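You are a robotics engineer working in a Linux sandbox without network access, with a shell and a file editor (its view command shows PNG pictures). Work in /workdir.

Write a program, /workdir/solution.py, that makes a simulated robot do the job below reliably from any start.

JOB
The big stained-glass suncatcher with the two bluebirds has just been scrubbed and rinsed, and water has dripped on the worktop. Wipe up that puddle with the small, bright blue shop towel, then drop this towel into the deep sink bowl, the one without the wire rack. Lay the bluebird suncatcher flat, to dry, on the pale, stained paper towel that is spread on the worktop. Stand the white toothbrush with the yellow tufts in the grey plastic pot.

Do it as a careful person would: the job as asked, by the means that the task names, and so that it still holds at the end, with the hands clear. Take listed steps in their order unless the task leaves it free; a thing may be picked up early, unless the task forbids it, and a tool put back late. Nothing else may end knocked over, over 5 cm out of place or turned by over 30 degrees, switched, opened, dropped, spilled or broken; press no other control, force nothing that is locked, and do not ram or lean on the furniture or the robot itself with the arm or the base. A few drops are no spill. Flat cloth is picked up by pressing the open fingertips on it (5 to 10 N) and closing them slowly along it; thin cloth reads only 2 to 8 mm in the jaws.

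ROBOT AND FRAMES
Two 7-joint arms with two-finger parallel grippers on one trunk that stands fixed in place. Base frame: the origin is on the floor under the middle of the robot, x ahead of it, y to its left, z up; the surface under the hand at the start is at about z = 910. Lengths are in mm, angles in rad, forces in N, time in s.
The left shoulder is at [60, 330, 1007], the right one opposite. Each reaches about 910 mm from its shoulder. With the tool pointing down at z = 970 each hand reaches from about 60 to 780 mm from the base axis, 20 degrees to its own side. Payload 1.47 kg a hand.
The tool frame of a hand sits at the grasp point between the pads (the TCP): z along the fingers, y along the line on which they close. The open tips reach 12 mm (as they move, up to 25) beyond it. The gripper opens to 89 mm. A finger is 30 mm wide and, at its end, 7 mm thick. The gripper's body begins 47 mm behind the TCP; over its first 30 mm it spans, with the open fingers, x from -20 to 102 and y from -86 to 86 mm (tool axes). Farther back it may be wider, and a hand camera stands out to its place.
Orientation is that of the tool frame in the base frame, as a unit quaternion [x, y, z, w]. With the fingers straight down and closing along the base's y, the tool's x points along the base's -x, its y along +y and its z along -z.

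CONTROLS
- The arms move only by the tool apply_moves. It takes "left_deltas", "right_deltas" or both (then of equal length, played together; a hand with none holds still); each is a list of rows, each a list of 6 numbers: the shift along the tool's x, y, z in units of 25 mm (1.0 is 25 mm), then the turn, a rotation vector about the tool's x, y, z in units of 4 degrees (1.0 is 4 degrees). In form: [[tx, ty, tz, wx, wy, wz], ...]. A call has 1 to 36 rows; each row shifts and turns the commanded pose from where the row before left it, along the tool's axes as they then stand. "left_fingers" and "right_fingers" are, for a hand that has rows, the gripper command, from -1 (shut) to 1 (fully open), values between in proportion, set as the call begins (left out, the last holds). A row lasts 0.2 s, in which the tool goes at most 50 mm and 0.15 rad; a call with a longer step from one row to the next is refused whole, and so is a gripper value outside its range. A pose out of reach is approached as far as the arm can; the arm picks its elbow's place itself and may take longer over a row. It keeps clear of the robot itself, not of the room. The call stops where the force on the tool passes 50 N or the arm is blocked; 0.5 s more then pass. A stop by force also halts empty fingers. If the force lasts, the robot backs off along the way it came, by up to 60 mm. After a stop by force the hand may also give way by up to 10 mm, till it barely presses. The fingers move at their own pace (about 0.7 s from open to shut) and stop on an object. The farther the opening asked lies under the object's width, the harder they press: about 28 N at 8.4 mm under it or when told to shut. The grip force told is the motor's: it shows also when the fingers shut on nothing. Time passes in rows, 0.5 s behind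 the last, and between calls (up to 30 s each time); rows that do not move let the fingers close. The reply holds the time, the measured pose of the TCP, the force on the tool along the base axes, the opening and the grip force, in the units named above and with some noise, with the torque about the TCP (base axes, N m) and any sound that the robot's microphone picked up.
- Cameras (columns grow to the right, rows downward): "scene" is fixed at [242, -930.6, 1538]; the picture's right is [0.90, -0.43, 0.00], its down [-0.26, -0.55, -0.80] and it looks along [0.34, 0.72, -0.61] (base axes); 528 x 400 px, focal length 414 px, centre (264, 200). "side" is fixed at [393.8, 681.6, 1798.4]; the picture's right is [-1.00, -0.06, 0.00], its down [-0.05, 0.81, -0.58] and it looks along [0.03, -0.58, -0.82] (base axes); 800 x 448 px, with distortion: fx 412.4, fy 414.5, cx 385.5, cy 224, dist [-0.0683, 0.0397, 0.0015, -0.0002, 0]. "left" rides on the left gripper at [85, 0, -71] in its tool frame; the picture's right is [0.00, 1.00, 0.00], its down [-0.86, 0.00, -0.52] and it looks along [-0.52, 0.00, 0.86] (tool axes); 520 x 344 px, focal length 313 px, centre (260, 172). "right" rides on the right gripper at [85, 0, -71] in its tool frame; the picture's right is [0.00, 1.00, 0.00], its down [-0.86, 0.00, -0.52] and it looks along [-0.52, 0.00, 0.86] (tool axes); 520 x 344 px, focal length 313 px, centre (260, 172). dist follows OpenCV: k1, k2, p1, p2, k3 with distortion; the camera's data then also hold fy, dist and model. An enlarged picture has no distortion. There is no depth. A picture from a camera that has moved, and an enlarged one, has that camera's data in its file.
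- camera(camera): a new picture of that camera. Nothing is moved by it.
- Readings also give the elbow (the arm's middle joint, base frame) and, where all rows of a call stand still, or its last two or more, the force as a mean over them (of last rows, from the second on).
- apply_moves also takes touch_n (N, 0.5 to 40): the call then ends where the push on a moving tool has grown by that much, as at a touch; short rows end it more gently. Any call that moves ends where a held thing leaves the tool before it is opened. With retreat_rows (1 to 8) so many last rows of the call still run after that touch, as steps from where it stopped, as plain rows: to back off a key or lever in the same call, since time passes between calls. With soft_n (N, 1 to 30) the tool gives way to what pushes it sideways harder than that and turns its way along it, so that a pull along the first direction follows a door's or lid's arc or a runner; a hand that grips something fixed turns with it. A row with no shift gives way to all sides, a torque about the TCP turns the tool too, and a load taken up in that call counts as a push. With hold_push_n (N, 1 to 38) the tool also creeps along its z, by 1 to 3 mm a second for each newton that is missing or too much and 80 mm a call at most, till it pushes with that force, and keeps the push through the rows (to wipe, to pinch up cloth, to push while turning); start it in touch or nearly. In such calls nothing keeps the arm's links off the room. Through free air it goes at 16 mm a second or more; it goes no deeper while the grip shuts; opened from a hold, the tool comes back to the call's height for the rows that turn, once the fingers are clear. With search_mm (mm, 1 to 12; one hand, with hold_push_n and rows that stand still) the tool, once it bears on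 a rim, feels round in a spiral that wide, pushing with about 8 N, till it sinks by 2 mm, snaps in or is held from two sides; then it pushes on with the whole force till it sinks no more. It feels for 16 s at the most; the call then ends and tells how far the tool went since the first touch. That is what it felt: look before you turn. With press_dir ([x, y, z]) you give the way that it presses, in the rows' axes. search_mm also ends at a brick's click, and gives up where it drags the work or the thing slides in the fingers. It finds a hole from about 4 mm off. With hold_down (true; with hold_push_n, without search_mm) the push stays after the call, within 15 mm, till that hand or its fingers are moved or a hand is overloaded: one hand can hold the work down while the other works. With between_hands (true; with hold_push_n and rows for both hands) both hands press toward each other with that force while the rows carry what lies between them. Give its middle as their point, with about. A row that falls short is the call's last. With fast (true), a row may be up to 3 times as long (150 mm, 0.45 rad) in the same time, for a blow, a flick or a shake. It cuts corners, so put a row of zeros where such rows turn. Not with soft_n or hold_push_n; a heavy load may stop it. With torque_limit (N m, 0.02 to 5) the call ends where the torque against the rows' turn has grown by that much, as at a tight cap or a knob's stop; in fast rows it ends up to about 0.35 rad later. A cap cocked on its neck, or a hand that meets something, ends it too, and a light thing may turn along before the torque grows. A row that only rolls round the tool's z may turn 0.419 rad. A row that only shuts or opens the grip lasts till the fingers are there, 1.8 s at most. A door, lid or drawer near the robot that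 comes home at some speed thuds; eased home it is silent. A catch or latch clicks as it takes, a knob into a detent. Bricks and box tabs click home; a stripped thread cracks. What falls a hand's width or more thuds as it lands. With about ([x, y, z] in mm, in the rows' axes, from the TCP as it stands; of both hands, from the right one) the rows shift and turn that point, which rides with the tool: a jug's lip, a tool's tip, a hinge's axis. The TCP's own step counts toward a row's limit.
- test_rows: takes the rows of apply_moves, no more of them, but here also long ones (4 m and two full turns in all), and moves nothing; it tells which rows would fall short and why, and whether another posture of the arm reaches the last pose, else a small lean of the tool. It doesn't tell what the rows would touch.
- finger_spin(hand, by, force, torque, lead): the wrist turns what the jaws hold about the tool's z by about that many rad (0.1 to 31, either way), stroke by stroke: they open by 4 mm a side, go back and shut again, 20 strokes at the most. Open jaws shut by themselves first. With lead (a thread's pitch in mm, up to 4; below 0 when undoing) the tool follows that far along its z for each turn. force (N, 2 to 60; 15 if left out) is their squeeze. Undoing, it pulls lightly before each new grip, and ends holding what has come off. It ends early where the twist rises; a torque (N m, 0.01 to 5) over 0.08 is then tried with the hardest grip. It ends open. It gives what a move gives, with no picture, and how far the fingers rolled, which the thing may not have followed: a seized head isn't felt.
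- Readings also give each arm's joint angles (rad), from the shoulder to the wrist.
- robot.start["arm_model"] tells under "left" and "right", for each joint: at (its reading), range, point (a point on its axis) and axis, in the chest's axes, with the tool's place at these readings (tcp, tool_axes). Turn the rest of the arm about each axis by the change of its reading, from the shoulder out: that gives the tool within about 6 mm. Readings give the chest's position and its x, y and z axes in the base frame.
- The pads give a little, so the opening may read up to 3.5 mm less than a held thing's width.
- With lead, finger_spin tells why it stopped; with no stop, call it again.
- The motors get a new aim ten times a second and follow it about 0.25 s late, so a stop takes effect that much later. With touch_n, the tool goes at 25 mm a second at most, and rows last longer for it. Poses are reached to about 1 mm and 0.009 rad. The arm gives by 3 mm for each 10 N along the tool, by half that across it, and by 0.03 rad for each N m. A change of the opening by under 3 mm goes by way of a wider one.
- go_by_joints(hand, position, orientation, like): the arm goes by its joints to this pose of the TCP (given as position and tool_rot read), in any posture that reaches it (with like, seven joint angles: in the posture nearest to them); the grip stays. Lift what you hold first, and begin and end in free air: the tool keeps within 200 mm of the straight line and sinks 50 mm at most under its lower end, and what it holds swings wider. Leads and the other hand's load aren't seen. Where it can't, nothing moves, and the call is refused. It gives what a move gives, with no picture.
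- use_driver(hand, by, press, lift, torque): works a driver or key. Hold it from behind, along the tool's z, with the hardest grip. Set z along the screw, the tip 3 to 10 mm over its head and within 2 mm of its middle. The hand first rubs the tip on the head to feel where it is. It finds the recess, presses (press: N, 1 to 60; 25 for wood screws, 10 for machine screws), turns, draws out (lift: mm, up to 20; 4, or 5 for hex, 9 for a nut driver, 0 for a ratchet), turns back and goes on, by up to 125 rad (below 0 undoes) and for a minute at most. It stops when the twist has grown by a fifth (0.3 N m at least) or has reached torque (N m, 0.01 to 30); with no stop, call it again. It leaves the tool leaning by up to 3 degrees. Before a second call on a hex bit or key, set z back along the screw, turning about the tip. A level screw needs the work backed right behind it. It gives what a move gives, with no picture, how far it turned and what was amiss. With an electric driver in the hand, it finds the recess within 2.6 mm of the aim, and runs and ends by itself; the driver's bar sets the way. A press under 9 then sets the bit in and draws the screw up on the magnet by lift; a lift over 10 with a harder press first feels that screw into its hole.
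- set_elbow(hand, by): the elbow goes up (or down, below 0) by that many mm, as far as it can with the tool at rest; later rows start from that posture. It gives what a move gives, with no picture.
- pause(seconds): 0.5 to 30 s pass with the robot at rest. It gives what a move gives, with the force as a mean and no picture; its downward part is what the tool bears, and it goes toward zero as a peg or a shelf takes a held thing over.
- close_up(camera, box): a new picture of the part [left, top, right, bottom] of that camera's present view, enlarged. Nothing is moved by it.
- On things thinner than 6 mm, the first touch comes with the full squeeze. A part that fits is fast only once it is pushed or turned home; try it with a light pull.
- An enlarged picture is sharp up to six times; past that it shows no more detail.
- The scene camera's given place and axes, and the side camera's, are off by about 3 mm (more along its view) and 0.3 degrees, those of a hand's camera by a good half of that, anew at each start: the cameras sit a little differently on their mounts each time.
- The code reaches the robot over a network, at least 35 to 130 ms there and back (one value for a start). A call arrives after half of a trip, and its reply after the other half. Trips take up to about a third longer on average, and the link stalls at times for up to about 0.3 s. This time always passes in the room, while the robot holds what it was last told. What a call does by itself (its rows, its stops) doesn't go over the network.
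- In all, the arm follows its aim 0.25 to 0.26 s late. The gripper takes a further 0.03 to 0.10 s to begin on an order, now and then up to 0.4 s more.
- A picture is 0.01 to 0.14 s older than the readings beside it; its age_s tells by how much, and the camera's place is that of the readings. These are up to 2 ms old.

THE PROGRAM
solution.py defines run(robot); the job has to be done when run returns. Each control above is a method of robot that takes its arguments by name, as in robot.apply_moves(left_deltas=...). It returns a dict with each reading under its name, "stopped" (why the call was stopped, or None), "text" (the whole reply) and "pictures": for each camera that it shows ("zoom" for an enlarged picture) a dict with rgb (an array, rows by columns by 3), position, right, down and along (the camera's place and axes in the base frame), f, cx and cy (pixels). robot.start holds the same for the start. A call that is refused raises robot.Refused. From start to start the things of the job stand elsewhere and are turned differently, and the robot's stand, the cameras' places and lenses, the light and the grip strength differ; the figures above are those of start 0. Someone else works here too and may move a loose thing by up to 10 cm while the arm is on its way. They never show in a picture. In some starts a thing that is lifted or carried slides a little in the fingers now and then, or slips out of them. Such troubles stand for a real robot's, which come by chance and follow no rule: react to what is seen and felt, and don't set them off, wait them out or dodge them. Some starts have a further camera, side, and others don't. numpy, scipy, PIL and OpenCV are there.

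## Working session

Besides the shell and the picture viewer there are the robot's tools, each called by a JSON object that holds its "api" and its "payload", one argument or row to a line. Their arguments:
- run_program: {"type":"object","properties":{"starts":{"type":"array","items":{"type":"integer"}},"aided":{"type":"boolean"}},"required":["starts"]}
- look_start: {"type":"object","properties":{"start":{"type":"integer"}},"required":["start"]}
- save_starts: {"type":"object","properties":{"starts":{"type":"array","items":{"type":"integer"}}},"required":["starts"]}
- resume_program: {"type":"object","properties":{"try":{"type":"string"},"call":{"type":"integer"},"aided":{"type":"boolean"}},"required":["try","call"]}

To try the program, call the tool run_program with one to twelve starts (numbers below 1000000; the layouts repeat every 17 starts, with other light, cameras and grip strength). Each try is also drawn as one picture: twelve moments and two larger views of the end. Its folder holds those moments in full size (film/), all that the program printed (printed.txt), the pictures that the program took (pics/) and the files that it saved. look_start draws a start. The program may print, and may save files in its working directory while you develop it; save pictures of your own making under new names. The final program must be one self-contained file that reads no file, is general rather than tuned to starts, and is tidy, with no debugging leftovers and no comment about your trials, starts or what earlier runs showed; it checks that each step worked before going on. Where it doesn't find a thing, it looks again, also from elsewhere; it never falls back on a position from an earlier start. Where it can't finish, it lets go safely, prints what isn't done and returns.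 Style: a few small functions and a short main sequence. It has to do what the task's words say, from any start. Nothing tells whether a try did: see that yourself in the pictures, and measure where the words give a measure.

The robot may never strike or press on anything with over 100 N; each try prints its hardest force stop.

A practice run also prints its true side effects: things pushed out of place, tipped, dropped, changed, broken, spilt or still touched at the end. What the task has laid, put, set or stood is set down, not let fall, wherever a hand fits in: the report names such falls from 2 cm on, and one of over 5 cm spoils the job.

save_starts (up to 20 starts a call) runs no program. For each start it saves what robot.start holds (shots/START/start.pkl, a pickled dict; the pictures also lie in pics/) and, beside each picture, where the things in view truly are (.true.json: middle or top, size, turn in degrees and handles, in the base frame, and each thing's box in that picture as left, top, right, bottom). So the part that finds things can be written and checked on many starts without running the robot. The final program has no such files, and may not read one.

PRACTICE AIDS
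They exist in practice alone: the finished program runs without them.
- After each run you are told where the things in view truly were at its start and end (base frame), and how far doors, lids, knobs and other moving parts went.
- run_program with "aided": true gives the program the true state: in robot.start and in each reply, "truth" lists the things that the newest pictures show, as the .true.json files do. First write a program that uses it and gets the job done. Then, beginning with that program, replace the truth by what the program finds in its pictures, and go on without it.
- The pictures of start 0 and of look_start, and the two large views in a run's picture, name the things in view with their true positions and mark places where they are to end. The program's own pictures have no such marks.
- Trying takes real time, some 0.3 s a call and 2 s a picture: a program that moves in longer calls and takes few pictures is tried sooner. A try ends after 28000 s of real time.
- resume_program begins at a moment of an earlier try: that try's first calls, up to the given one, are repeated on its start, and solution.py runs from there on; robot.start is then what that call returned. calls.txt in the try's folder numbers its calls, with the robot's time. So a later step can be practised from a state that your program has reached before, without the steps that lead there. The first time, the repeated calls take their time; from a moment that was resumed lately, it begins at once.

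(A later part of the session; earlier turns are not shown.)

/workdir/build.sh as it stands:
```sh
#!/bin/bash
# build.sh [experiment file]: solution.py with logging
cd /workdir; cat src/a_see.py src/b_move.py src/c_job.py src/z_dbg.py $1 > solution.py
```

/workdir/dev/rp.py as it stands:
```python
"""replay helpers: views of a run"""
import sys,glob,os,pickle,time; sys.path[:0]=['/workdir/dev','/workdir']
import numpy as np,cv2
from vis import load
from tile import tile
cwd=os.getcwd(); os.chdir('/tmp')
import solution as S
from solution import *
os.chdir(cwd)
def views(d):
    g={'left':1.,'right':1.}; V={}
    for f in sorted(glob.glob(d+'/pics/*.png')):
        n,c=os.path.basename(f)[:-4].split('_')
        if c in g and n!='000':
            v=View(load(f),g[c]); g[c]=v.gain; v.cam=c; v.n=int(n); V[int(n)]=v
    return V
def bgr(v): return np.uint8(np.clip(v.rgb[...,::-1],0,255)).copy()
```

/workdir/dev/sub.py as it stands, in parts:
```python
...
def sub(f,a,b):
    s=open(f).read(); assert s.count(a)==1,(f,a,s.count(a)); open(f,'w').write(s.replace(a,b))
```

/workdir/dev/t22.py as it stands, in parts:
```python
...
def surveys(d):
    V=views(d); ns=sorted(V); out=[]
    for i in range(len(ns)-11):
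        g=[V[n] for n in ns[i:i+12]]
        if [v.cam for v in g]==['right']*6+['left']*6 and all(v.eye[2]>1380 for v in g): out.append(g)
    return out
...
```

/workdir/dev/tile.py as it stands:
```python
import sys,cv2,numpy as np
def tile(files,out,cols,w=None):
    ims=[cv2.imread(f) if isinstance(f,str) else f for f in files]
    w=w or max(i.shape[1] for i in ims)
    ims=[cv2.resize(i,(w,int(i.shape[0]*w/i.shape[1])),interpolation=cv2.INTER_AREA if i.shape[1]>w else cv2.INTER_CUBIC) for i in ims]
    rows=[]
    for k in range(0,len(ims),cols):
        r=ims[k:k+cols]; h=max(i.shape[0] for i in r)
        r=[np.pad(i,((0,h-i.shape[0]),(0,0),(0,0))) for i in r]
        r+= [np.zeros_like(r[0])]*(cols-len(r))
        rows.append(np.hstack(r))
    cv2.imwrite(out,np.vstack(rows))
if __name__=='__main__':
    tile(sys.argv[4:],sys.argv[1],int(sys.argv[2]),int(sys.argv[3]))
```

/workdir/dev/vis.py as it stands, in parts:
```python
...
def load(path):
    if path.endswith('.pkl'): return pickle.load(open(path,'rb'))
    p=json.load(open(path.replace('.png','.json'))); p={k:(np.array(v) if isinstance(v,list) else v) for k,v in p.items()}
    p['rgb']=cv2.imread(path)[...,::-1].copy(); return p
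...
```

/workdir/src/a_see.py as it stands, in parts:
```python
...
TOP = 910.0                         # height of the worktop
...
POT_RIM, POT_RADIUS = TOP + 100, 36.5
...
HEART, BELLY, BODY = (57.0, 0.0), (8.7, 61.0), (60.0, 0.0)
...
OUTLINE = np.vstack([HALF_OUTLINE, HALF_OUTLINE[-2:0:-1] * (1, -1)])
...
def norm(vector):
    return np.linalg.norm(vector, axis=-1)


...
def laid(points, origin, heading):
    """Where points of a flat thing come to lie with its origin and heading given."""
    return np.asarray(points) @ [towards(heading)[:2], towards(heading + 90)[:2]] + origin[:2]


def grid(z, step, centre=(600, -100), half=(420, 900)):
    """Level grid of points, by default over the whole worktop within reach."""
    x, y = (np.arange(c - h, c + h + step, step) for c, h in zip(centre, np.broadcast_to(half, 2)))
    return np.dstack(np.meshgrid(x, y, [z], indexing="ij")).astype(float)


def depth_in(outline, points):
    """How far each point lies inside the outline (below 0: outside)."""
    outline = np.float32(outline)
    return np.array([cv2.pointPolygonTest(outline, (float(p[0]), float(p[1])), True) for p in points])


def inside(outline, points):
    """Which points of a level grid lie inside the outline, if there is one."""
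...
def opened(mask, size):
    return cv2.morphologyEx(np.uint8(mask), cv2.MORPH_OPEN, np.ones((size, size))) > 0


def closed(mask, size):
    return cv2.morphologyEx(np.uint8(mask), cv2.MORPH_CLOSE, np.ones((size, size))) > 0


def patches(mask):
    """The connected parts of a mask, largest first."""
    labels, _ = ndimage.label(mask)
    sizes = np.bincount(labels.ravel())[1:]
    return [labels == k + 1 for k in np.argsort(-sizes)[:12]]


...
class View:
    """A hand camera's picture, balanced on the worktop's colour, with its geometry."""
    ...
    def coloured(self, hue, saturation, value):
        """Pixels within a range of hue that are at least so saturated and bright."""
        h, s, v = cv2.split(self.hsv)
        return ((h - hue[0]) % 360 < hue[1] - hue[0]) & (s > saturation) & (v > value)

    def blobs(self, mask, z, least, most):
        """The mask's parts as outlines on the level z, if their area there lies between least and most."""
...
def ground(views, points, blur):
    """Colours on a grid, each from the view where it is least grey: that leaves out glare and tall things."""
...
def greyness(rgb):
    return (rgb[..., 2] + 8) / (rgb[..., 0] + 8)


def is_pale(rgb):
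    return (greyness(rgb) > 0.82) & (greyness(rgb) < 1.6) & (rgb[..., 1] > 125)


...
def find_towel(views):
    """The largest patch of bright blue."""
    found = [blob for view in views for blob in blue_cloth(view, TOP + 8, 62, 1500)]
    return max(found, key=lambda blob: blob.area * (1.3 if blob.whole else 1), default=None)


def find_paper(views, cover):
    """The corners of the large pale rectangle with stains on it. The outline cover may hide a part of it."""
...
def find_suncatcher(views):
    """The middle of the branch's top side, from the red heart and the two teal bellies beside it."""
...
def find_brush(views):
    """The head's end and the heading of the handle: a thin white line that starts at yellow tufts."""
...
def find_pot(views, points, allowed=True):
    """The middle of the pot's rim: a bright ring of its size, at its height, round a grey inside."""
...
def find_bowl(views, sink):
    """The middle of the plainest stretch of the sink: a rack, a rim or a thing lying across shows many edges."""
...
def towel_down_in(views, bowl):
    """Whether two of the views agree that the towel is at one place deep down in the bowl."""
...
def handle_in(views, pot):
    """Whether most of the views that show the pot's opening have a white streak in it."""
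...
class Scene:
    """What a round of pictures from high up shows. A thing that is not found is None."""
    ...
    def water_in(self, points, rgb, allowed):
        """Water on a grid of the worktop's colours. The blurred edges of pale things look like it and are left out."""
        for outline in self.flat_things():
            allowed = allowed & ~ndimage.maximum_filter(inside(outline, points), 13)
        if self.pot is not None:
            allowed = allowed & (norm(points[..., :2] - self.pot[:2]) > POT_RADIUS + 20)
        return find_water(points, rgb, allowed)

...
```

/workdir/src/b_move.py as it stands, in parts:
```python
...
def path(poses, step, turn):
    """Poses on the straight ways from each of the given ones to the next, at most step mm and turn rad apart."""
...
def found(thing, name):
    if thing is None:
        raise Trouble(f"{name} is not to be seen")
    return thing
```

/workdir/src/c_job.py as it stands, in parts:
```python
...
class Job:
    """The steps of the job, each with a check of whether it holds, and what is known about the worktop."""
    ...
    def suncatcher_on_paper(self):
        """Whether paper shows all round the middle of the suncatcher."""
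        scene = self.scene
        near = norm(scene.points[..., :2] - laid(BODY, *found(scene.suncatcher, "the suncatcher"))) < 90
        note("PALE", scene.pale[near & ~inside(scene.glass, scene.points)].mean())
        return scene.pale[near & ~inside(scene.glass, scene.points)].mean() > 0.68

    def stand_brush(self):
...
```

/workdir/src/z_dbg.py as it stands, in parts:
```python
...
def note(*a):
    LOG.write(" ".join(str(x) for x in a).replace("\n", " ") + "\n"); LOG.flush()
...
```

View /workdir/dev/o1.png

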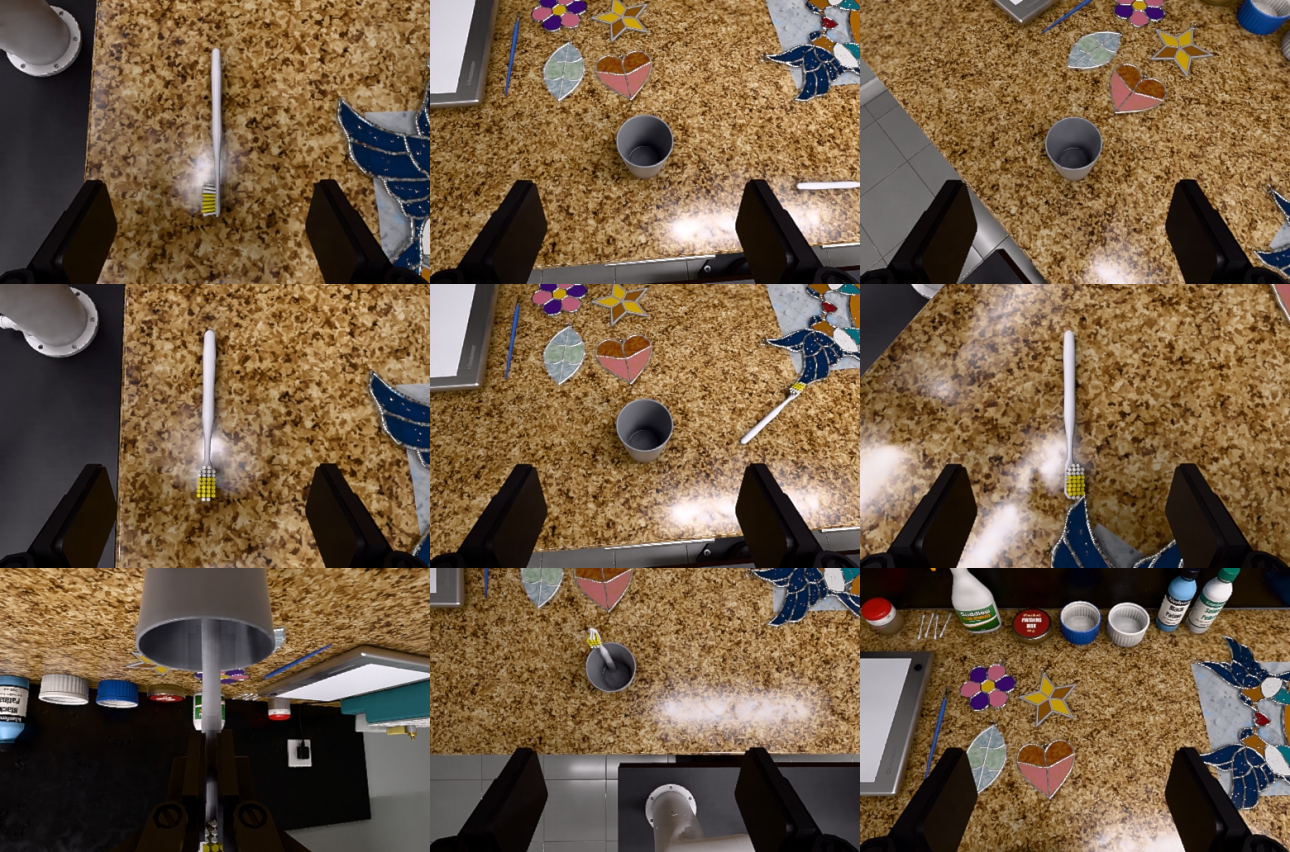

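```bash
cd /workdir && cat > dev/t23.py <<'EOF'
import sys; sys.path.insert(0,'/workdir/dev')
from t22 import *
ims=[]
for d in sys.argv[1:]:
    for g in surveys(d):
        s=Scene(g)
        near = norm(s.points[..., :2] - laid(BODY, *s.suncatcher)) < 90
        sel=near & ~inside(s.glass, s.points)
        print(d[-8:],g[0].n,'pale %.2f'%s.pale[sel].mean(),'bare %.2f'%s.bare[sel].mean(),np.round(s.suncatcher.point),round(s.suncatcher.heading),None if s.paper is None else (np.round(s.paper.mean(0)), np.round(norm(np.diff(s.paper[:3],axis=0)))))
        if len(sys.argv)==2:
            c=s.paper.mean(0) if s.paper is not None else c
            pts=grid(TOP,1,c,210); rgb,_=ground(g,pts,1.5)
            im=np.uint8(np.clip(rgb[...,::-1],0,255)).copy()
            cv2.polylines(im,[np.int32((s.glass-pts[0,0,:2])[:,::-1])],True,(0,255,0))
            if s.paper is not None: cv2.polylines(im,[np.int32((s.paper-pts[0,0,:2])[:,::-1])],True,(0,0,255))
            ims.append(im[::-1,::-1].copy())
if ims: tile(ims,'dev/o1.png',4,330)
EOF
python3 dev/t23.py runs/022_start303; python3 dev/t22.py runs/022_start303
```

```text
start303 8 pale 0.00 bare 0.08 [ 645. -137.  922.] 2 (array([684., 195.], dtype=float32), array([224., 276.], dtype=float32))
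start303 127 pale 0.00 bare 0.07 [ 645. -137.  922.] 2 (array([684., 195.], dtype=float32), array([224., 276.], dtype=float32))
start303 177 pale 0.67 bare 0.00 [672. 137. 914.] 75 (array([685., 195.], dtype=float32), array([223., 275.], dtype=float32))
start303 221 pale 0.65 bare 0.00 [673. 140. 916.] 75 (array([685., 193.], dtype=float32), array([223., 275.], dtype=float32))
start303 269 pale 0.31 bare 0.00 [671. 136. 912.] 74 None
start303 301 pale 0.72 bare 0.00 [671. 136. 913.] 75 None
start303 354 pale 0.60 bare 0.00 [671. 137. 913.] 74 None
start303 386 pale 0.75 bare 0.01 [670. 136. 915.] 74 (array([694., 197.], dtype=float32), array([261., 222.], dtype=float32))
start303 8 0.00  | 50292 st 0.0124 [684. 195.] [276. 224.] | 4100 st 0.0029 [936. 460.] [133.  67.] | 4208 st 0.0428 [ 227. -760.] [96. 94.] | 4176 st 0.0699 [ 224. -500.] [88. 88.]
start303 127 0.00  | 50360 st 0.0114 [684. 195.] [276. 224.] | 5148 st 0.0466 [ 226. -759.] [102.  92.] | 4076 st 0.0020 [936. 459.] [133.  67.] | 3796 st 0.0717 [ 224. -501.] [86. 88.]
start303 177 0.80  | 10072 st 0.0052 [685. 195.] [275. 223.] | 4984 st 0.0490 [ 227. -760.] [100.  94.] | 3812 st 0.0052 [936. 460.] [132.  67.] | 3944 st 0.0801 [ 224. -505.] [98. 88.]
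start303 221 0.75  | 9236 st 0.0147 [685. 193.] [275. 223.] | 7576 st 0.0312 [ 217. -512.] [140.  74.] | 6808 st 0.0635 [ 227. -715.] [154.  94.] | 3712 st 0.0022 [938. 457.] [134.  67.]
start303 269 0.47  | 3008 st 0.0186 [688. 194.] [215. 276.] | 4888 st 0.0622 [ 216. -526.] [124.  72.] | 4452 st 0.0494 [ 223. -783.] [102.  86.] | 4032 st 0.0179 [621. 737.] [ 70. 102.] | 2768 st 0.0000 [913. 453.] [84. 65.]
start303 301 0.77  | 6452 st 0.0037 [685. 193.] [218. 270.] | 6064 st 0.0699 [ 226. -453.] [182.  92.] | 4364 st 0.0046 [936. 460.] [125.  70.] | 3588 st 0.0591 [ 228. -768.] [84. 96.]
start303 354 0.69  | 5560 st 0.0115 [695. 194.] [213. 261.] | 6984 st 0.0636 [ 223. -531.] [150.  86.] | 5404 st 0.0489 [ 227. -761.] [102.  94.] | 2876 st 0.0111 [914. 449.] [83. 67.]
start303 386 0.85  | 9708 st 0.0845 [694. 197.] [222. 261.] | 8448 st 0.0455 [ 227. -532.] [152.  94.] | 5476 st 0.0592 [ 227. -761.] [106.  94.] | 3732 st 0.0021 [936. 459.] [134.  67.]
```

View /workdir/dev/o1.png

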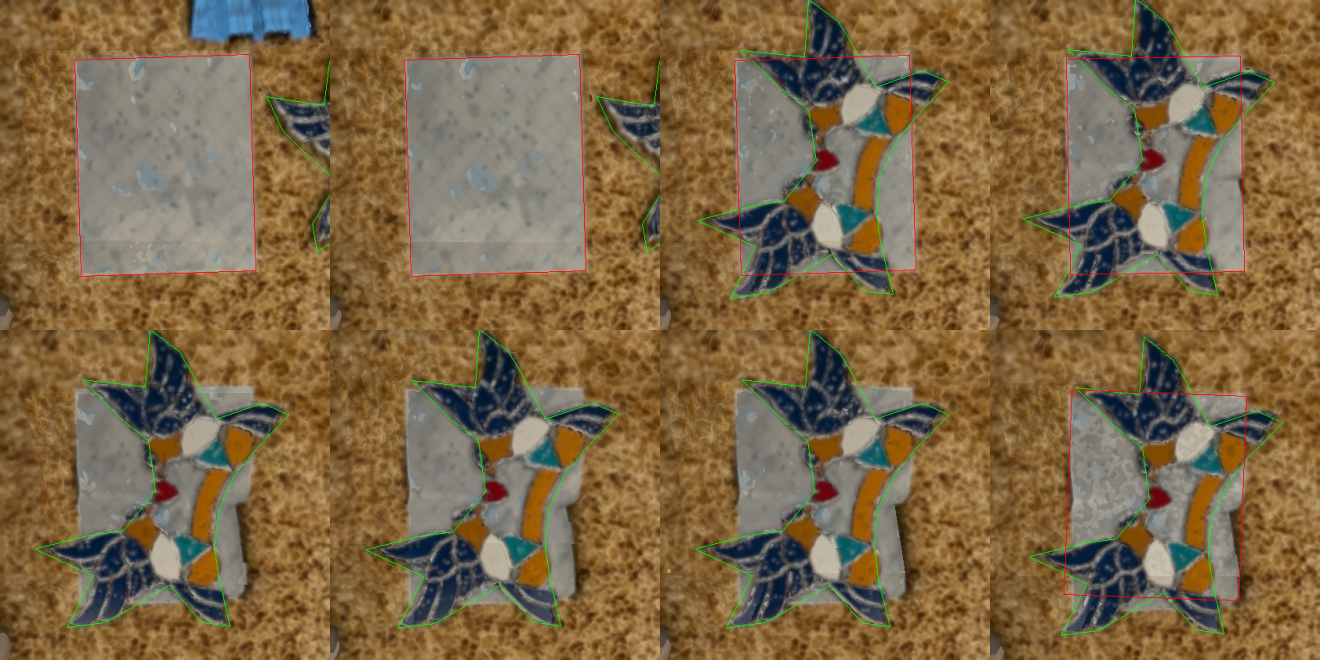

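```bash
cd /workdir && cat > dev/t24.py <<'EOF'
import sys; sys.path.insert(0,'/workdir/dev')
from t22 import *
from multiprocessing import Pool
def one(d):
    out=[]; paper=None
    for g in surveys(d):
        s=Scene(g)
        if paper is None: paper=s.paper
        if paper is None: out.append(d+' no paper'); continue
        rgb,seen=ground(g,s.points,1)
        m=ndimage.minimum_filter(inside(paper,s.points),9)&~ndimage.maximum_filter(inside(s.glass,s.points),7)
        ring=ndimage.maximum_filter(inside(paper,s.points),41)&~ndimage.maximum_filter(inside(paper,s.points)|inside(s.glass,s.points)|inside(s.sink,s.points),9)&s.bare
        gy=greyness(rgb)
        sc=None
        if s.suncatcher:
            sel=(norm(s.points[..., :2] - laid(BODY, *s.suncatcher)) < 90) & ~inside(s.glass, s.points); sc=s.pale[sel].mean()
        out.append('%s %3d grey %s G %s | granite grey %s | chk %.2f %s'%(d[5:8]+d[13:],g[0].n,np.round(np.percentile(gy[m],[5,50]),2),np.round(np.percentile(rgb[m][:,1],[5,50])),np.round(np.percentile(gy[ring],[50,99]),2),sc or -1,'' if s.paper is not None else 'NOPAPER'))
    return out
if __name__=='__main__':
    with Pool(4) as p:
        for o in p.map(one,sys.argv[1:]):
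            for l in o[:1]+o[2:3]+[x for x in o[3:]+o[1:2] if 'NOPAPER' in x]: print(l)
EOF
nproc; time python3 dev/t24.py runs/012_* runs/018_* runs/019_* runs/022_*
```

```text
2
012t103   8 grey [0.86 0.89] G [129. 142.] | granite grey [0.43 0.55] | chk -1.00 
012t103 222 grey [0.89 0.91] G [125. 137.] | granite grey [0.43 0.55] | chk 0.76 
012t104   8 grey [0.89 0.92] G [139. 152.] | granite grey [0.43 0.55] | chk -1.00 
012t104 195 grey [0.88 0.91] G [137. 155.] | granite grey [0.43 0.54] | chk -1.00 
012t109   8 grey [0.87 0.91] G [136. 151.] | granite grey [0.41 0.53] | chk -1.00 
012t109 197 grey [0.91 0.94] G [128. 144.] | granite grey [0.41 0.54] | chk 0.81 
012t113   8 grey [0.89 0.91] G [129. 143.] | granite grey [0.42 0.55] | chk -1.00 
012t113 191 grey [0.9  0.92] G [130. 144.] | granite grey [0.43 0.55] | chk -1.00 
012t116   8 grey [0.9  0.92] G [130. 143.] | granite grey [0.42 0.54] | chk -1.00 
012t116 196 grey [0.9  0.94] G [126. 140.] | granite grey [0.41 0.54] | chk 0.78 
012t118   8 grey [0.91 0.95] G [133. 148.] | granite grey [0.42 0.55] | chk -1.00 
012t118 222 grey [0.93 0.96] G [126. 142.] | granite grey [0.42 0.56] | chk 0.82 
018t207   8 grey [0.88 0.91] G [136. 151.] | granite grey [0.42 0.55] | chk -1.00 
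018t207 178 grey [0.92 0.98] G [131. 146.] | granite grey [0.41 0.55] | chk 0.82 
018t208   8 grey [0.87 0.9 ] G [136. 149.] | granite grey [0.42 0.53] | chk -1.00 
018t208 177 grey [0.9  0.94] G [126. 143.] | granite grey [0.42 0.55] | chk 0.78 
018t209   8 grey [0.88 0.91] G [136. 150.] | granite grey [0.42 0.53] | chk -1.00 
018t209 174 grey [0.9  0.93] G [140. 154.] | granite grey [0.41 0.53] | chk -1.00 
018t210   8 grey [0.88 0.91] G [135. 151.] | granite grey [0.42 0.57] | chk -1.00 
018t210 170 grey [0.89 0.92] G [134. 148.] | granite grey [0.42 0.6 ] | chk -1.00 
019t200   8 grey [0.91 0.93] G [131. 146.] | granite grey [0.41 0.55] | chk -1.00 
019t200 172 grey [0.9  0.94] G [132. 147.] | granite grey [0.41 0.56] | chk -1.00 
019t202   8 grey [0.88 0.91] G [135. 149.] | granite grey [0.41 0.52] | chk -1.00 
019t202 176 grey [0.9  0.92] G [131. 145.] | granite grey [0.41 0.53] | chk 0.85 
019t209   8 grey [0.89 0.91] G [136. 150.] | granite grey [0.42 0.53] | chk -1.00 
019t209 178 grey [0.9  0.93] G [135. 154.] | granite grey [0.42 0.54] | chk 0.83 
019t212   8 grey [0.89 0.92] G [135. 150.] | granite grey [0.41 0.53] | chk -1.00 
019t212 177 grey [0.93 0.97] G [133. 149.] | granite grey [0.4  0.53] | chk 0.86 
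019t213   8 grey [0.88 0.91] G [135. 148.] | granite grey [0.42 0.54] | chk -1.00 
019t213 172 grey [0.89 0.91] G [134. 147.] | granite grey [0.42 0.53] | chk -1.00 
019t214   8 grey [0.89 0.91] G [131. 145.] | granite grey [0.43 0.55] | chk -1.00 
019t214 175 grey [0.91 0.93] G [128. 141.] | granite grey [0.43 0.55] | chk 0.79 
019t216   8 grey [0.89 0.91] G [136. 150.] | granite grey [0.42 0.54] | chk -1.00 
019t216 179 grey [0.91 0.94] G [136. 151.] | granite grey [0.42 0.55] | chk 0.86 
022t300   8 grey [0.88 0.9 ] G [132. 146.] | granite grey [0.42 0.54] | chk -1.00 
022t300 176 grey [0.89 0.92] G [126. 140.] | granite grey [0.41 0.54] | chk 0.78 
022t301   8 grey [0.88 0.91] G [139. 154.] | granite grey [0.41 0.54] | chk -1.00 
022t301 177 grey [0.92 0.96] G [134. 148.] | granite grey [0.41 0.54] | chk 0.86 
022t302   8 grey [0.89 0.91] G [137. 152.] | granite grey [0.42 0.56] | chk -1.00 
022t302 176 grey [0.92 0.94] G [130. 147.] | granite grey [0.42 0.56] | chk 0.80 
022t303   8 grey [0.89 0.91] G [123. 139.] | granite grey [0.42 0.55] | chk -1.00 
022t303 177 grey [0.9  0.93] G [118. 132.] | granite grey [0.42 0.54] | chk 0.67 
022t303 269 grey [0.65 0.92] G [ 68. 124.] | granite grey [0.42 0.54] | chk 0.31 NOPAPER
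022t303 301 grey [0.72 0.93] G [ 76. 130.] | granite grey [0.41 0.54] | chk 0.72 NOPAPER
022t303 354 grey [0.63 0.93] G [ 70. 128.] | granite grey [0.42 0.55] | chk 0.60 NOPAPER
022t304   8 grey [0.88 0.92] G [139. 156.] | granite grey [0.42 0.54] | chk -1.00 
022t304 176 grey [0.9  0.93] G [131. 147.] | granite grey [0.42 0.54] | chk 0.84 
022t305   8 grey [0.91 0.95] G [125. 141.] | granite grey [0.42 0.55] | chk -1.00 
022t305 176 grey [0.93 0.96] G [118. 135.] | granite grey [0.41 0.55] | chk 0.70 
022t306   8 grey [0.89 0.92] G [137. 151.] | granite grey [0.41 0.53] | chk -1.00 
022t306 178 grey [0.92 0.98] G [133. 149.] | granite grey [0.41 0.54] | chk 0.82 
022t307   8 grey [0.87 0.89] G [127. 141.] | granite grey [0.42 0.55] | chk -1.00 
022t307 176 grey [0.89 0.92] G [125. 137.] | granite grey [0.43 0.55] | chk 0.80 
022t308   8 grey [0.89 0.91] G [137. 151.] | granite grey [0.41 0.54] | chk -1.00 
022t308 177 grey [0.92 0.96] G [129. 144.] | granite grey [0.41 0.54] | chk 0.79 
022t309   8 grey [0.88 0.9 ] G [137. 153.] | granite grey [0.41 0.53] | chk -1.00 
022t309 176 grey [0.9  0.95] G [132. 148.] | granite grey [0.41 0.54] | chk 0.85 
022t310   8 grey [0.9  0.93] G [135. 150.] | granite grey [0.42 0.55] | chk -1.00 
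022t310 176 grey [0.93 0.96] G [126. 144.] | granite grey [0.42 0.56] | chk 0.80 
022t311   8 grey [0.88 0.91] G [138. 153.] | granite grey [0.42 0.54] | chk -1.00 
022t311 178 grey [0.91 0.94] G [134. 149.] | granite grey [0.42 0.55] | chk 0.83 
real	4m44.815s
user	9m10.300s
sys	0m9.543s
```

```bash
cd /workdir && mkdir -p /tmp/cache && cat > dev/t25.py <<'EOF'
import sys; sys.path.insert(0,'/workdir/dev')
from t22 import *
from multiprocessing import Pool
def one(d):
    for g in surveys(d):
        f='/tmp/cache/%s_%03d.pkl'%(os.path.basename(d),g[0].n)
        if os.path.exists(f): continue
        pts=grid(TOP,2); sun=find_suncatcher(g)
        pickle.dump((np.float16(ground(g,pts,1)[0]),np.float16(ground(g,pts,2.5)[0]),sun and tuple(sun)),open(f,'wb'))
if __name__=='__main__':
    with Pool(2) as p: p.map(one,sys.argv[1:])
EOF
cat > dev/t26.py <<'EOF'
import sys; sys.path.insert(0,'/workdir/dev')
from rp import *
pts=grid(TOP,2)
def paper(rgb,cover,G,Y):
    S.is_pale=lambda rgb:(greyness(rgb) > Y) & (greyness(rgb) < 1.6) & (rgb[..., 1] > G)
    S.ground=lambda v,p,b:(rgb,None)
    return S.find_paper(None,cover)
first={}
import collections
for G,Y in ((125,.82),(105,.8),(95,.78),(85,.75)):
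    errs=[];miss=[];pos=[];neg=[]
    for f in sorted(glob.glob('/tmp/cache/*.pkl')):
        a,b,sun=pickle.load(open(f,'rb')); a=np.float32(a); b=np.float32(b); run=f[11:-8]
        cover=sun and laid(OUTLINE,*sun)
        p=paper(a,cover,G,Y)
        first.setdefault(run,p)
        if p is None: miss.append(f[11:-4])
        else: errs.append((round(float(norm(p.mean(0)-first[run].mean(0))),1),np.round(sorted(norm(np.diff(p[:3],axis=0)))).tolist(),f[11:-4]))
        if sun:
            sel=(norm(pts[...,:2]-laid(BODY,*sun))<90)&~ndimage.maximum_filter(inside(cover,pts),5)
            d=norm(laid(BODY,*sun)-first[run].mean(0)); sc=S.is_pale(b)[sel].mean()
            (pos if d<50 else neg).append((round(float(sc),2),round(float(d)),f[11:-4]))
    print(G,Y,'missed',miss,'\n worst',sorted(errs)[-4:],'\n sizes',np.percentile([e[1] for e in errs],[0,50,100],axis=0).tolist(),'\n pos',sorted(pos)[:4],np.median([p[0] for p in pos]),'\n neg',sorted(neg)[-3:])
EOF
time python3 dev/t25.py runs/012_* runs/018_* runs/019_* runs/022_*; ls /tmp/cache | wc -l; time python3 dev/t26.py
```

```text
177
125 0.82 missed ['022_start303_269', '022_start303_301', '022_start303_354'] 
 worst [(20.3, [224.0, 233.0], '018_start208_177'), (20.6, [225.0, 234.0], '022_start310_285'), (21.3, [226.0, 233.0], '022_start310_220'), (21.7, [226.0, 233.0], '022_start310_176')] 
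 sizes [[218.0, 233.0], [224.0, 274.0], [226.0, 277.0]] 
 pos [(0.33, 3, '022_start303_269'), (0.67, 3, '022_start303_354'), (0.7, 5, '022_start303_221'), (0.73, 3, '022_start303_177')] 0.89 
 neg [(0.0, 332, '022_start306_008'), (0.0, 332, '022_start306_128'), (0.0, 333, '019_start213_172')]
105 0.8 missed [] 
 worst [(18.0, [226.0, 241.0], '022_start310_220'), (18.0, [228.0, 240.0], '022_start302_176'), (18.2, [225.0, 240.0], '018_start208_234'), (18.7, [224.0, 240.0], '018_start208_177')] 
 sizes [[218.0, 240.0], [225.0, 275.0], [229.0, 278.0]] 
 pos [(0.91, 12, '018_start210_499'), (0.91, 12, '018_start210_623'), (0.92, 2, '019_start209_233'), (0.93, 0, '022_start300_285')] 0.96 
 neg [(0.0, 332, '022_start306_128'), (0.0, 333, '019_start213_172'), (0.01, 332, '018_start209_008')]
95 0.78 missed [] 
 worst [(18.7, [227.0, 242.0], '022_start310_220'), (18.9, [225.0, 240.0], '018_start208_177'), (19.0, [228.0, 242.0], '022_start302_176'), (19.9, [228.0, 238.0], '018_start208_234')] 
 sizes [[219.0, 238.0], [225.0, 275.0], [234.0, 279.0]] 
 pos [(0.92, 12, '018_start210_499'), (0.93, 2, '019_start209_233'), (0.93, 12, '018_start210_623'), (0.95, 2, '012_start116_256')] 0.98 
 neg [(0.01, 332, '019_start209_008'), (0.01, 332, '019_start209_127'), (0.02, 332, '018_start209_008')]
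85 0.75 missed [] 
 worst [(19.0, [228.0, 242.0], '022_start302_176'), (19.2, [227.0, 242.0], '022_start310_220'), (19.9, [228.0, 238.0], '018_start208_177'), (19.9, [228.0, 238.0], '018_start208_234')] 
 sizes [[219.0, 238.0], [226.0, 276.0], [236.0, 281.0]] 
 pos [(0.94, 2, '019_start209_233'), (0.94, 12, '018_start210_499'), (0.95, 12, '018_start210_623'), (0.96, 11, '018_start210_581')] 0.99 
 neg [(0.03, 330, '019_start216_127'), (0.03, 332, '018_start209_008'), (0.03, 332, '019_start209_008')]
real	1m1.349s
user	1m57.531s
sys	0m2.076s

real	0m28.275s
user	0m26.851s
sys	0m1.598s
```

```bash
cd /workdir && cat dev/sub.py && python3 - <<'EOF'
import sys; sys.path.insert(0,'dev')
from sub import *
sub(A,'return (greyness(rgb) > 0.82) & (greyness(rgb) < 1.6) & (rgb[..., 1] > 125)','return (greyness(rgb) > 0.78) & (greyness(rgb) < 1.6) & (rgb[..., 1] > 98)')
sub(C,'''        """Whether paper shows all round the middle of the suncatcher."""
        scene = self.scene
        near = norm(scene.points[..., :2] - laid(BODY, *found(scene.suncatcher, "the suncatcher"))) < 90
        note("PALE", scene.pale[near & ~inside(scene.glass, scene.points)].mean())
        return scene.pale[near & ~inside(scene.glass, scene.points)].mean() > 0.68
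''','''        """Whether paper shows all round the suncatcher's middle, and this lies near the middle of the sheet."""
        scene, middle = self.scene, laid(BODY, *found(self.scene.suncatcher, "the suncatcher"))
        beside = ~ndimage.maximum_filter(inside(scene.glass, scene.points), 5)
        share = scene.pale[beside & (norm(scene.points[..., :2] - middle) < 90)].mean()
        note("PALE", share)
        return share > 0.75 and (scene.paper is None or norm(scene.paper.mean(0) - middle) < 60)
''')
EOF
./build.sh; cat > dev/t27.py <<'EOF'
"""stress the detectors with changed light"""
import sys; sys.path.insert(0,'/workdir/dev')
from rp import *
from multiprocessing import Pool
cv2.setNumThreads(1)
rng=np.random.default_rng(0)
def sat(x,k): g=x.mean(-1,keepdims=True); return g+(x-g)*k
P={'none':lambda x:x,'gam.85':lambda x:255*(x/255)**.85,'gam1.18':lambda x:255*(x/255)**1.18,'sat.87':lambda x:sat(x,.87),'sat1.13':lambda x:sat(x,1.13),
   'warm':lambda x:x*(1.07,1,.92),'cool':lambda x:x*(.93,1,1.08),'blur':lambda x:cv2.GaussianBlur(x,(0,0),.8),'noise':lambda x:x+rng.normal(0,5,x.shape),'dark':lambda x:x*.7,'bright':lambda x:x*1.22}
def pviews(d,fn):
    g={'left':1.,'right':1.}; V=[]
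    for f in sorted(glob.glob(d+'/pics/*.png')):
        n,c=os.path.basename(f)[:-4].split('_')
        if c in g and n!='000':
            p=load(f); p['rgb']=np.uint8(np.clip(fn(np.float32(p['rgb'])),0,255)); v=View(p,g[c]); g[c]=v.gain; v.cam=c; v.n=int(n); V.append(v)
    return V
def measure(d,name):
    V=pviews(d,P[name]); assert len(V)==58,len(V)
    s0=Scene(V[:12]); o={}
    o['pot']=s0.pot; o['brush']=s0.brush and np.append(s0.brush.point[:2],s0.brush.heading); o['sun']=s0.suncatcher and s0.suncatcher.point[:2]
    o['paper']=None if s0.paper is None else s0.paper.mean(0); o['towel']=s0.towel and s0.towel.centre
    o['puddle']=None if s0.puddle is None else s0.puddle.mean(0); o['sink']=None if s0.sink is None else s0.sink[1]
    bowl=o['bowl']=find_bowl(s0.views,s0.sink)
    c=o['puddle'] if o['puddle'] is not None else np.array([360.,0])
    for k,vs in (('wet',V[12:15]),('dry',V[16:19])):
        pts=grid(TOP,2,c,150); rgb,seen=ground(vs,pts,2.5); s0.brush=find_brush(vs) or s0.brush
        w=s0.water_in(pts,rgb,norm(pts[...,:2]-c)<100); o[k]=np.array([0.]) if w is None else np.append(w.mean(0),np.ptp(w,axis=0))
    t=find_towel([V[15]]); o['towel_c']=t and t.centre
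    o['in_bowl']=None if bowl is None else np.array([100.*towel_down_in(V[19:31],bowl),100.*towel_down_in(V[:12],bowl)])
    t=find_suncatcher([V[31]]); o['sun_c']=t and t.point[:2]
    t=find_brush([V[44]]); o['brush_c']=t and np.append(t.point[:2],t.heading)
    if s0.pot is not None: o['pot_c']=find_pot([V[45]],grid(POT_RIM,1.5,s0.pot[:2],120))
    j=Job.__new__(Job); j.scene=s=Scene(V[46:58])
    o['on_paper']=s.suncatcher and np.array([100.*j.suncatcher_on_paper()]); o['pot_e']=s.pot
    o['in_pot']=None if s.pot is None else np.array([100.*handle_in(s.views,s.pot),100.*handle_in(V[32:44],s.pot)])
    return o
def one(d):
    base=measure(d,'none'); out=[d+' '+str({k:v for k,v in base.items() if k in('wet','dry','in_bowl','on_paper','in_pot') or v is None})]
    for name in list(P)[1:]:
        o=measure(d,name); bad={}
        for k,b in base.items():
            v=o.get(k)
            if v is None or b is None or len(v)!=len(b): bad[k]=v
            elif abs(v-b).max()>{'bowl':25,'towel':12,'wet':10,'puddle':12}.get(k,5): bad[k]=v-b
        if bad: out.append('   %s %s'%(name,bad))
    return out
if __name__=='__main__':
    with Pool(2) as p:
        for o in p.imap(one,sys.argv[1:]): print('\n'.join(o),flush=True)
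EOF
for d in runs/022_* runs/019_*; do echo -n "$d:$(ls $d/pics/*.png | wc -l) "; done; echo; time python3 dev/t27.py runs/022_start305 runs/022_start304 runs/022_start307 runs/022_start301 2>&1 | sed 's/array//g'
```

```text
A,B,C='/workdir/src/a_see.py','/workdir/src/b_move.py','/workdir/src/c_job.py'
def sub(f,a,b):
    s=open(f).read(); assert s.count(a)==1,(f,a,s.count(a)); open(f,'w').write(s.replace(a,b))
runs/022_start300:78 runs/022_start301:62 runs/022_start302:62 runs/022_start303:112 runs/022_start304:62 runs/022_start305:62 runs/022_start306:94 runs/022_start307:62 runs/022_start308:62 runs/022_start309:62 runs/022_start310:78 runs/022_start311:62 runs/019_start200:91 runs/019_start202:62 runs/019_start209:62 runs/019_start212:62 runs/019_start213:75 runs/019_start214:62 runs/019_start216:78 
runs/022_start305 {'wet': ([ 409.01, -248.02,   72.  ,   70.  ]), 'dry': ([0.]), 'in_bowl': ([100.,   0.]), 'on_paper': ([100.]), 'in_pot': ([100.,   0.])}
   gam1.18 {'brush': ([-0.7 ,  6.36,  0.  ]), 'towel_c': ([-16.75,  16.37])}
   sat1.13 {'brush': ([-0.73,  6.08,  0.  ]), 'towel_c': ([-0.92, 10.32])}
   cool {'brush': ([-0.63,  6.11,  0.  ])}
   bright {'brush': ([-0.66,  6.31,  0.  ])}
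runs/022_start304 {'wet': ([358.86, 100.32,  68.  ,  70.  ]), 'dry': ([0.]), 'in_bowl': ([100.,   0.]), 'on_paper': ([100.]), 'in_pot': ([100.,   0.])}
   gam1.18 {'towel_c': ([ 1.55, 32.09])}
   sat1.13 {'towel_c': ([ 3.1 , 12.31])}
   blur {'bowl': ([  1.3 , -27.36,   0.  ])}
runs/022_start307 {'wet': ([410.97, -53.78,  68.  ,  64.  ]), 'dry': ([0.]), 'in_bowl': ([100.,   0.]), 'on_paper': ([100.]), 'in_pot': ([100.,   0.])}
   gam.85 {'towel': ([ 11.31, -20.65])}
   gam1.18 {'towel_c': ([-29.83,  -8.87])}
   sat.87 {'towel': ([ 13.92, -42.02])}
runs/022_start301 {'wet': ([356.18,  -4.54,  70.  ,  70.  ]), 'dry': ([0.]), 'in_bowl': ([100.,   0.]), 'on_paper': ([100.]), 'in_pot': ([100.,   0.])}
   gam1.18 {'towel_c': ([-50.12, -25.22])}
   sat1.13 {'towel_c': ([ -3.98, -14.18])}
   warm {'puddle': ([-14.37,   8.56])}
   bright {'puddle': ([-16.98,  10.15])}
real	2m35.435s
user	4m56.547s
sys	0m7.381s
```

```bash
cd /workdir && cat > dev/t28.py <<'EOF'
import sys; sys.path.insert(0,'/workdir/dev')
from t27 import *
ims=[]
for d in ['runs/022_start301','runs/022_start307','runs/022_start304']:
    for name in ('none','gam1.18','gam.85'):
        v=pviews(d,P[name])[15]; im=bgr(v); h,s,val=cv2.split(v.hsv)
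        loose=opened(v.coloured((185,225),0.35,25),3)
        m=patches(loose)[0]; m=ndimage.minimum_filter(m,5)
        print(d,name,'h',np.percentile(h[m],[2,50,98]).round(),'s',np.percentile(s[m],[2,50,98]).round(2),'v',np.percentile(val[m],[2,10,50,98]).round())
        mk=opened(closed(v.coloured((196,213),.5,62),3),3)
        cv2.drawContours(im,cv2.findContours(np.uint8(mk),0,1)[0],-1,(0,255,0)); ims.append(im)
tile(ims,'dev/o1.png',3,400)
EOF
python3 dev/t28.py
```

```text
runs/022_start301 none h [208. 211. 214.] s [0.64 0.78 1.  ] v [ 30.  36. 143. 223.]
runs/022_start301 gam1.18 h [212. 214. 217.] s [0.73 0.84 1.  ] v [ 28.  32. 155. 250.]
runs/022_start301 gam.85 h [204. 207. 212.] s [0.55 0.7  1.  ] v [ 33.  40. 132. 194.]
runs/022_start307 none h [206. 209. 213.] s [0.62 0.76 1.  ] v [ 30.  35. 139. 206.]
runs/022_start307 gam1.18 h [211. 213. 217.] s [0.72 0.83 1.  ] v [ 27.  30. 155. 238.]
runs/022_start307 gam.85 h [202. 206. 212.] s [0.53 0.68 1.  ] v [ 32.  38. 129. 181.]
runs/022_start304 none h [208. 210. 214.] s [0.62 0.75 1.  ] v [ 30.  38. 169. 237.]
runs/022_start304 gam1.18 h [212. 213. 217.] s [0.71 0.82 1.  ] v [ 29.  32. 184. 269.]
runs/022_start304 gam.85 h [204. 208. 213.] s [0.53 0.67 1.  ] v [ 33.  42. 154. 207.]
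```

View /workdir/dev/o1.png

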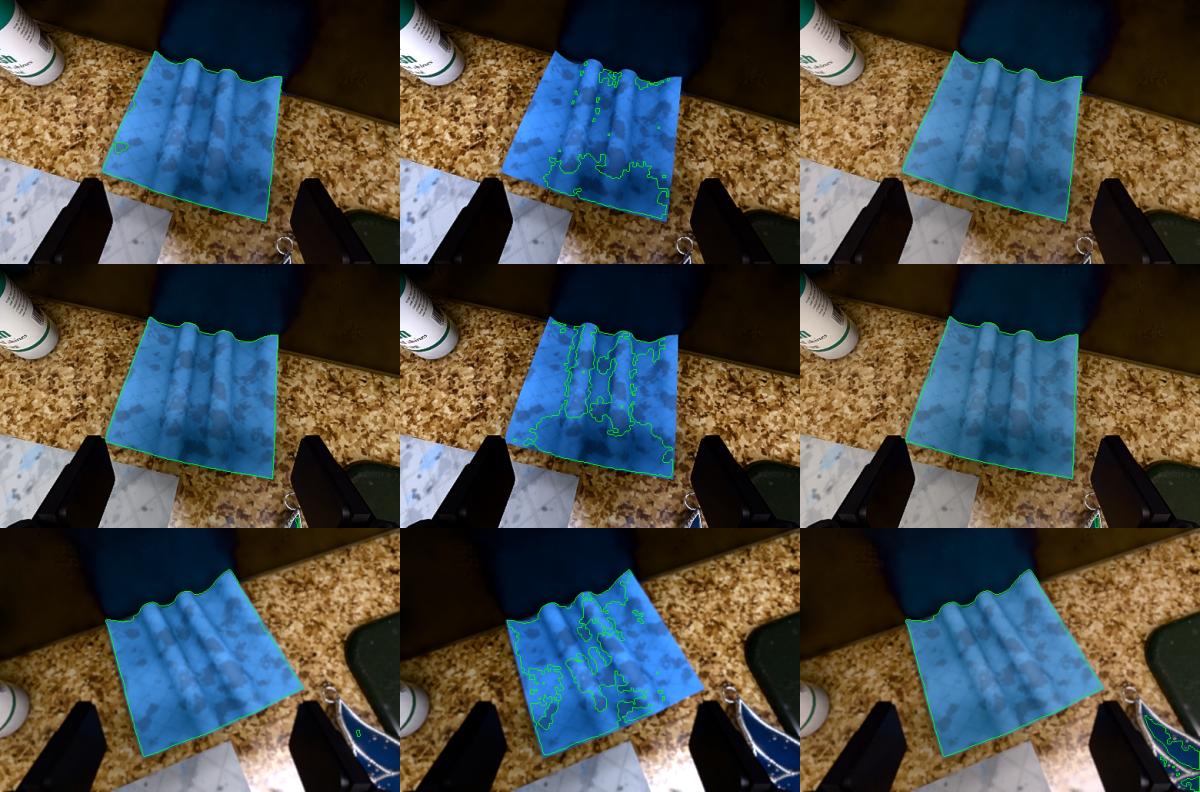

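```bash
cd /workdir && cat > dev/t29.py <<'EOF'
import sys; sys.path.insert(0,'/workdir/dev')
from t22 import *
import matplotlib
EOF
python3 dev/t29.py 2>&1 | tail -1; cat > dev/t29.py <<'EOF'
import sys; sys.path.insert(0,'/workdir/dev')
from t22 import *
from multiprocessing import Pool
cv2.setNumThreads(1)
def one(d):
    G=surveys(d); g=G[0]; sun=find_suncatcher(g); tw=find_towel(g); glass=laid(OUTLINE,*sun)
    T=[];W=[];O=[]
    for v in g:
        m=opened(closed(v.coloured((192,225),.5,62),3),3)
        lab,n=ndimage.label(m)
        for k in range(1,n+1):
            p=lab==k
            b=v.blobs(p,TOP+8,1500,1e9)
            if not b: continue
            b=b[0]; r=[np.median(v.hsv[p][:,0]),np.median(v.hsv[p][:,1]),np.median(v.hsv[p][:,2]),np.median(v.rgb[p][:,1]),b.area]
            (T if norm(b.centre-tw.centre)<70 else W if depth_in(glass,[b.centre])[0]>-15 else O).append(r+list(b.centre))
    f=lambda X:'-' if not X else 'n%d h %.0f-%.0f s %.2f-%.2f v %.0f-%.0f g %.0f-%.0f a %.0f'%(len(X),*np.ravel([(np.min(X,0)[i],np.max(X,0)[i]) for i in range(4)]),np.max(X,0)[4])
    return '%s T %s | W %s | O %s'%(d[-3:],f(T),f(W),f(O))
if __name__=='__main__':
    with Pool(2) as p:
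        for o in p.imap(one,sys.argv[1:]): print(o,flush=True)
EOF
python3 dev/t29.py runs/012_* runs/018_* runs/019_* runs/022_*
```

```text
ModuleNotFoundError: No module named 'matplotlib'
103 T n3 h 207-208 s 0.60-0.61 v 159-171 g 114-125 a 22071 | W - | O n3 h 213-214 s 0.89-0.94 v 86-97 g 42-48 a 2781
104 T n8 h 204-208 s 0.59-0.63 v 143-178 g 109-125 a 21685 | W - | O n2 h 214-215 s 0.84-0.89 v 93-96 g 47-48 a 2298
109 T n8 h 204-208 s 0.58-0.64 v 149-175 g 112-128 a 21223 | W - | O n2 h 215-216 s 0.87-0.90 v 98-99 g 46-48 a 2839
113 T n4 h 206-207 s 0.61-0.62 v 153-168 g 113-122 a 21385 | W - | O n2 h 213-215 s 0.87-0.88 v 95-98 g 49-49 a 2676
116 T n4 h 205-208 s 0.60-0.63 v 127-167 g 96-118 a 22845 | W - | O n2 h 214-215 s 0.89-0.92 v 92-97 g 44-47 a 3361
118 T n3 h 208-209 s 0.63-0.65 v 160-173 g 114-120 a 21689 | W - | O n3 h 215-216 s 0.90-0.93 v 99-106 g 45-51 a 2978
207 T n8 h 203-210 s 0.59-0.66 v 143-193 g 110-131 a 21936 | W - | O n2 h 216-217 s 0.89-0.90 v 101-108 g 46-49 a 2585
208 T n8 h 203-210 s 0.58-0.66 v 145-180 g 113-125 a 21882 | W - | O n2 h 215-217 s 0.89-0.91 v 97-104 g 46-48 a 2613
209 T n8 h 203-208 s 0.59-0.66 v 140-173 g 108-122 a 21835 | W - | O n2 h 214-215 s 0.86-0.88 v 98-101 g 50-50 a 2395
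210 T n8 h 204-208 s 0.57-0.62 v 142-177 g 110-129 a 21322 | W - | O n2 h 214-215 s 0.86-0.90 v 94-102 g 45-50 a 2698
200 T n7 h 205-209 s 0.60-0.67 v 144-174 g 107-124 a 22314 | W - | O n1 h 215-215 s 0.87-0.87 v 96-96 g 48-48 a 2167
202 T n8 h 204-209 s 0.57-0.63 v 149-190 g 114-132 a 21095 | W - | O n2 h 214-215 s 0.85-0.87 v 98-101 g 48-50 a 2894
209 T n8 h 203-208 s 0.59-0.66 v 141-172 g 109-122 a 21895 | W - | O n2 h 214-215 s 0.86-0.87 v 97-98 g 49-49 a 2379
212 T n8 h 204-209 s 0.61-0.67 v 139-186 g 105-127 a 21616 | W - | O n2 h 214-215 s 0.88-0.91 v 96-102 g 46-50 a 2330
213 T n7 h 204-208 s 0.57-0.62 v 144-179 g 111-128 a 21551 | W - | O n2 h 216-216 s 0.87-0.92 v 89-91 g 40-43 a 1758
214 T n7 h 204-208 s 0.58-0.63 v 138-176 g 106-126 a 21717 | W - | O -
216 T n8 h 204-208 s 0.60-0.66 v 143-182 g 109-128 a 22147 | W - | O n2 h 214-217 s 0.86-0.91 v 94-101 g 45-48 a 2244
300 T n4 h 206-208 s 0.59-0.61 v 153-172 g 114-126 a 21446 | W - | O n2 h 213-215 s 0.87-0.88 v 97-99 g 49-50 a 2780
301 T n8 h 204-209 s 0.57-0.64 v 147-182 g 114-128 a 21571 | W - | O n2 h 215-216 s 0.89-0.90 v 96-103 g 46-48 a 2421
302 T n7 h 204-209 s 0.58-0.63 v 150-186 g 116-134 a 21943 | W - | O n2 h 215-216 s 0.89-0.89 v 97-105 g 47-50 a 2484
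303 T n4 h 206-210 s 0.61-0.65 v 151-202 g 111-137 a 22491 | W - | O n2 h 213-214 s 0.88-0.91 v 86-94 g 44-47 a 2878
304 T n8 h 204-209 s 0.59-0.64 v 150-204 g 114-139 a 21518 | W - | O n2 h 213-215 s 0.86-0.91 v 91-98 g 45-48 a 2783
305 T n3 h 207-210 s 0.63-0.68 v 153-182 g 109-120 a 21820 | W - | O n3 h 214-217 s 0.90-0.92 v 96-111 g 45-51 a 3038
306 T n8 h 204-209 s 0.60-0.66 v 145-180 g 111-124 a 21669 | W - | O n2 h 215-216 s 0.90-0.90 v 96-103 g 45-49 a 2523
307 T n3 h 207-208 s 0.60-0.60 v 150-173 g 110-125 a 21375 | W - | O n3 h 213-214 s 0.88-0.93 v 88-91 g 43-45 a 2436
308 T n8 h 204-209 s 0.60-0.65 v 142-177 g 109-124 a 22452 | W - | O n2 h 215-215 s 0.90-0.90 v 102-103 g 49-49 a 2552
309 T n8 h 203-209 s 0.57-0.63 v 138-190 g 108-134 a 21432 | W - | O n2 h 214-215 s 0.88-0.89 v 96-104 g 47-50 a 2725
310 T n8 h 205-210 s 0.60-0.66 v 142-193 g 107-133 a 22100 | W - | O n2 h 216-216 s 0.89-0.91 v 108-109 g 50-50 a 2689
311 T n8 h 204-210 s 0.58-0.66 v 143-184 g 110-130 a 21610 | W - | O n2 h 215-217 s 0.89-0.90 v 104-105 g 48-49 a 2586
```

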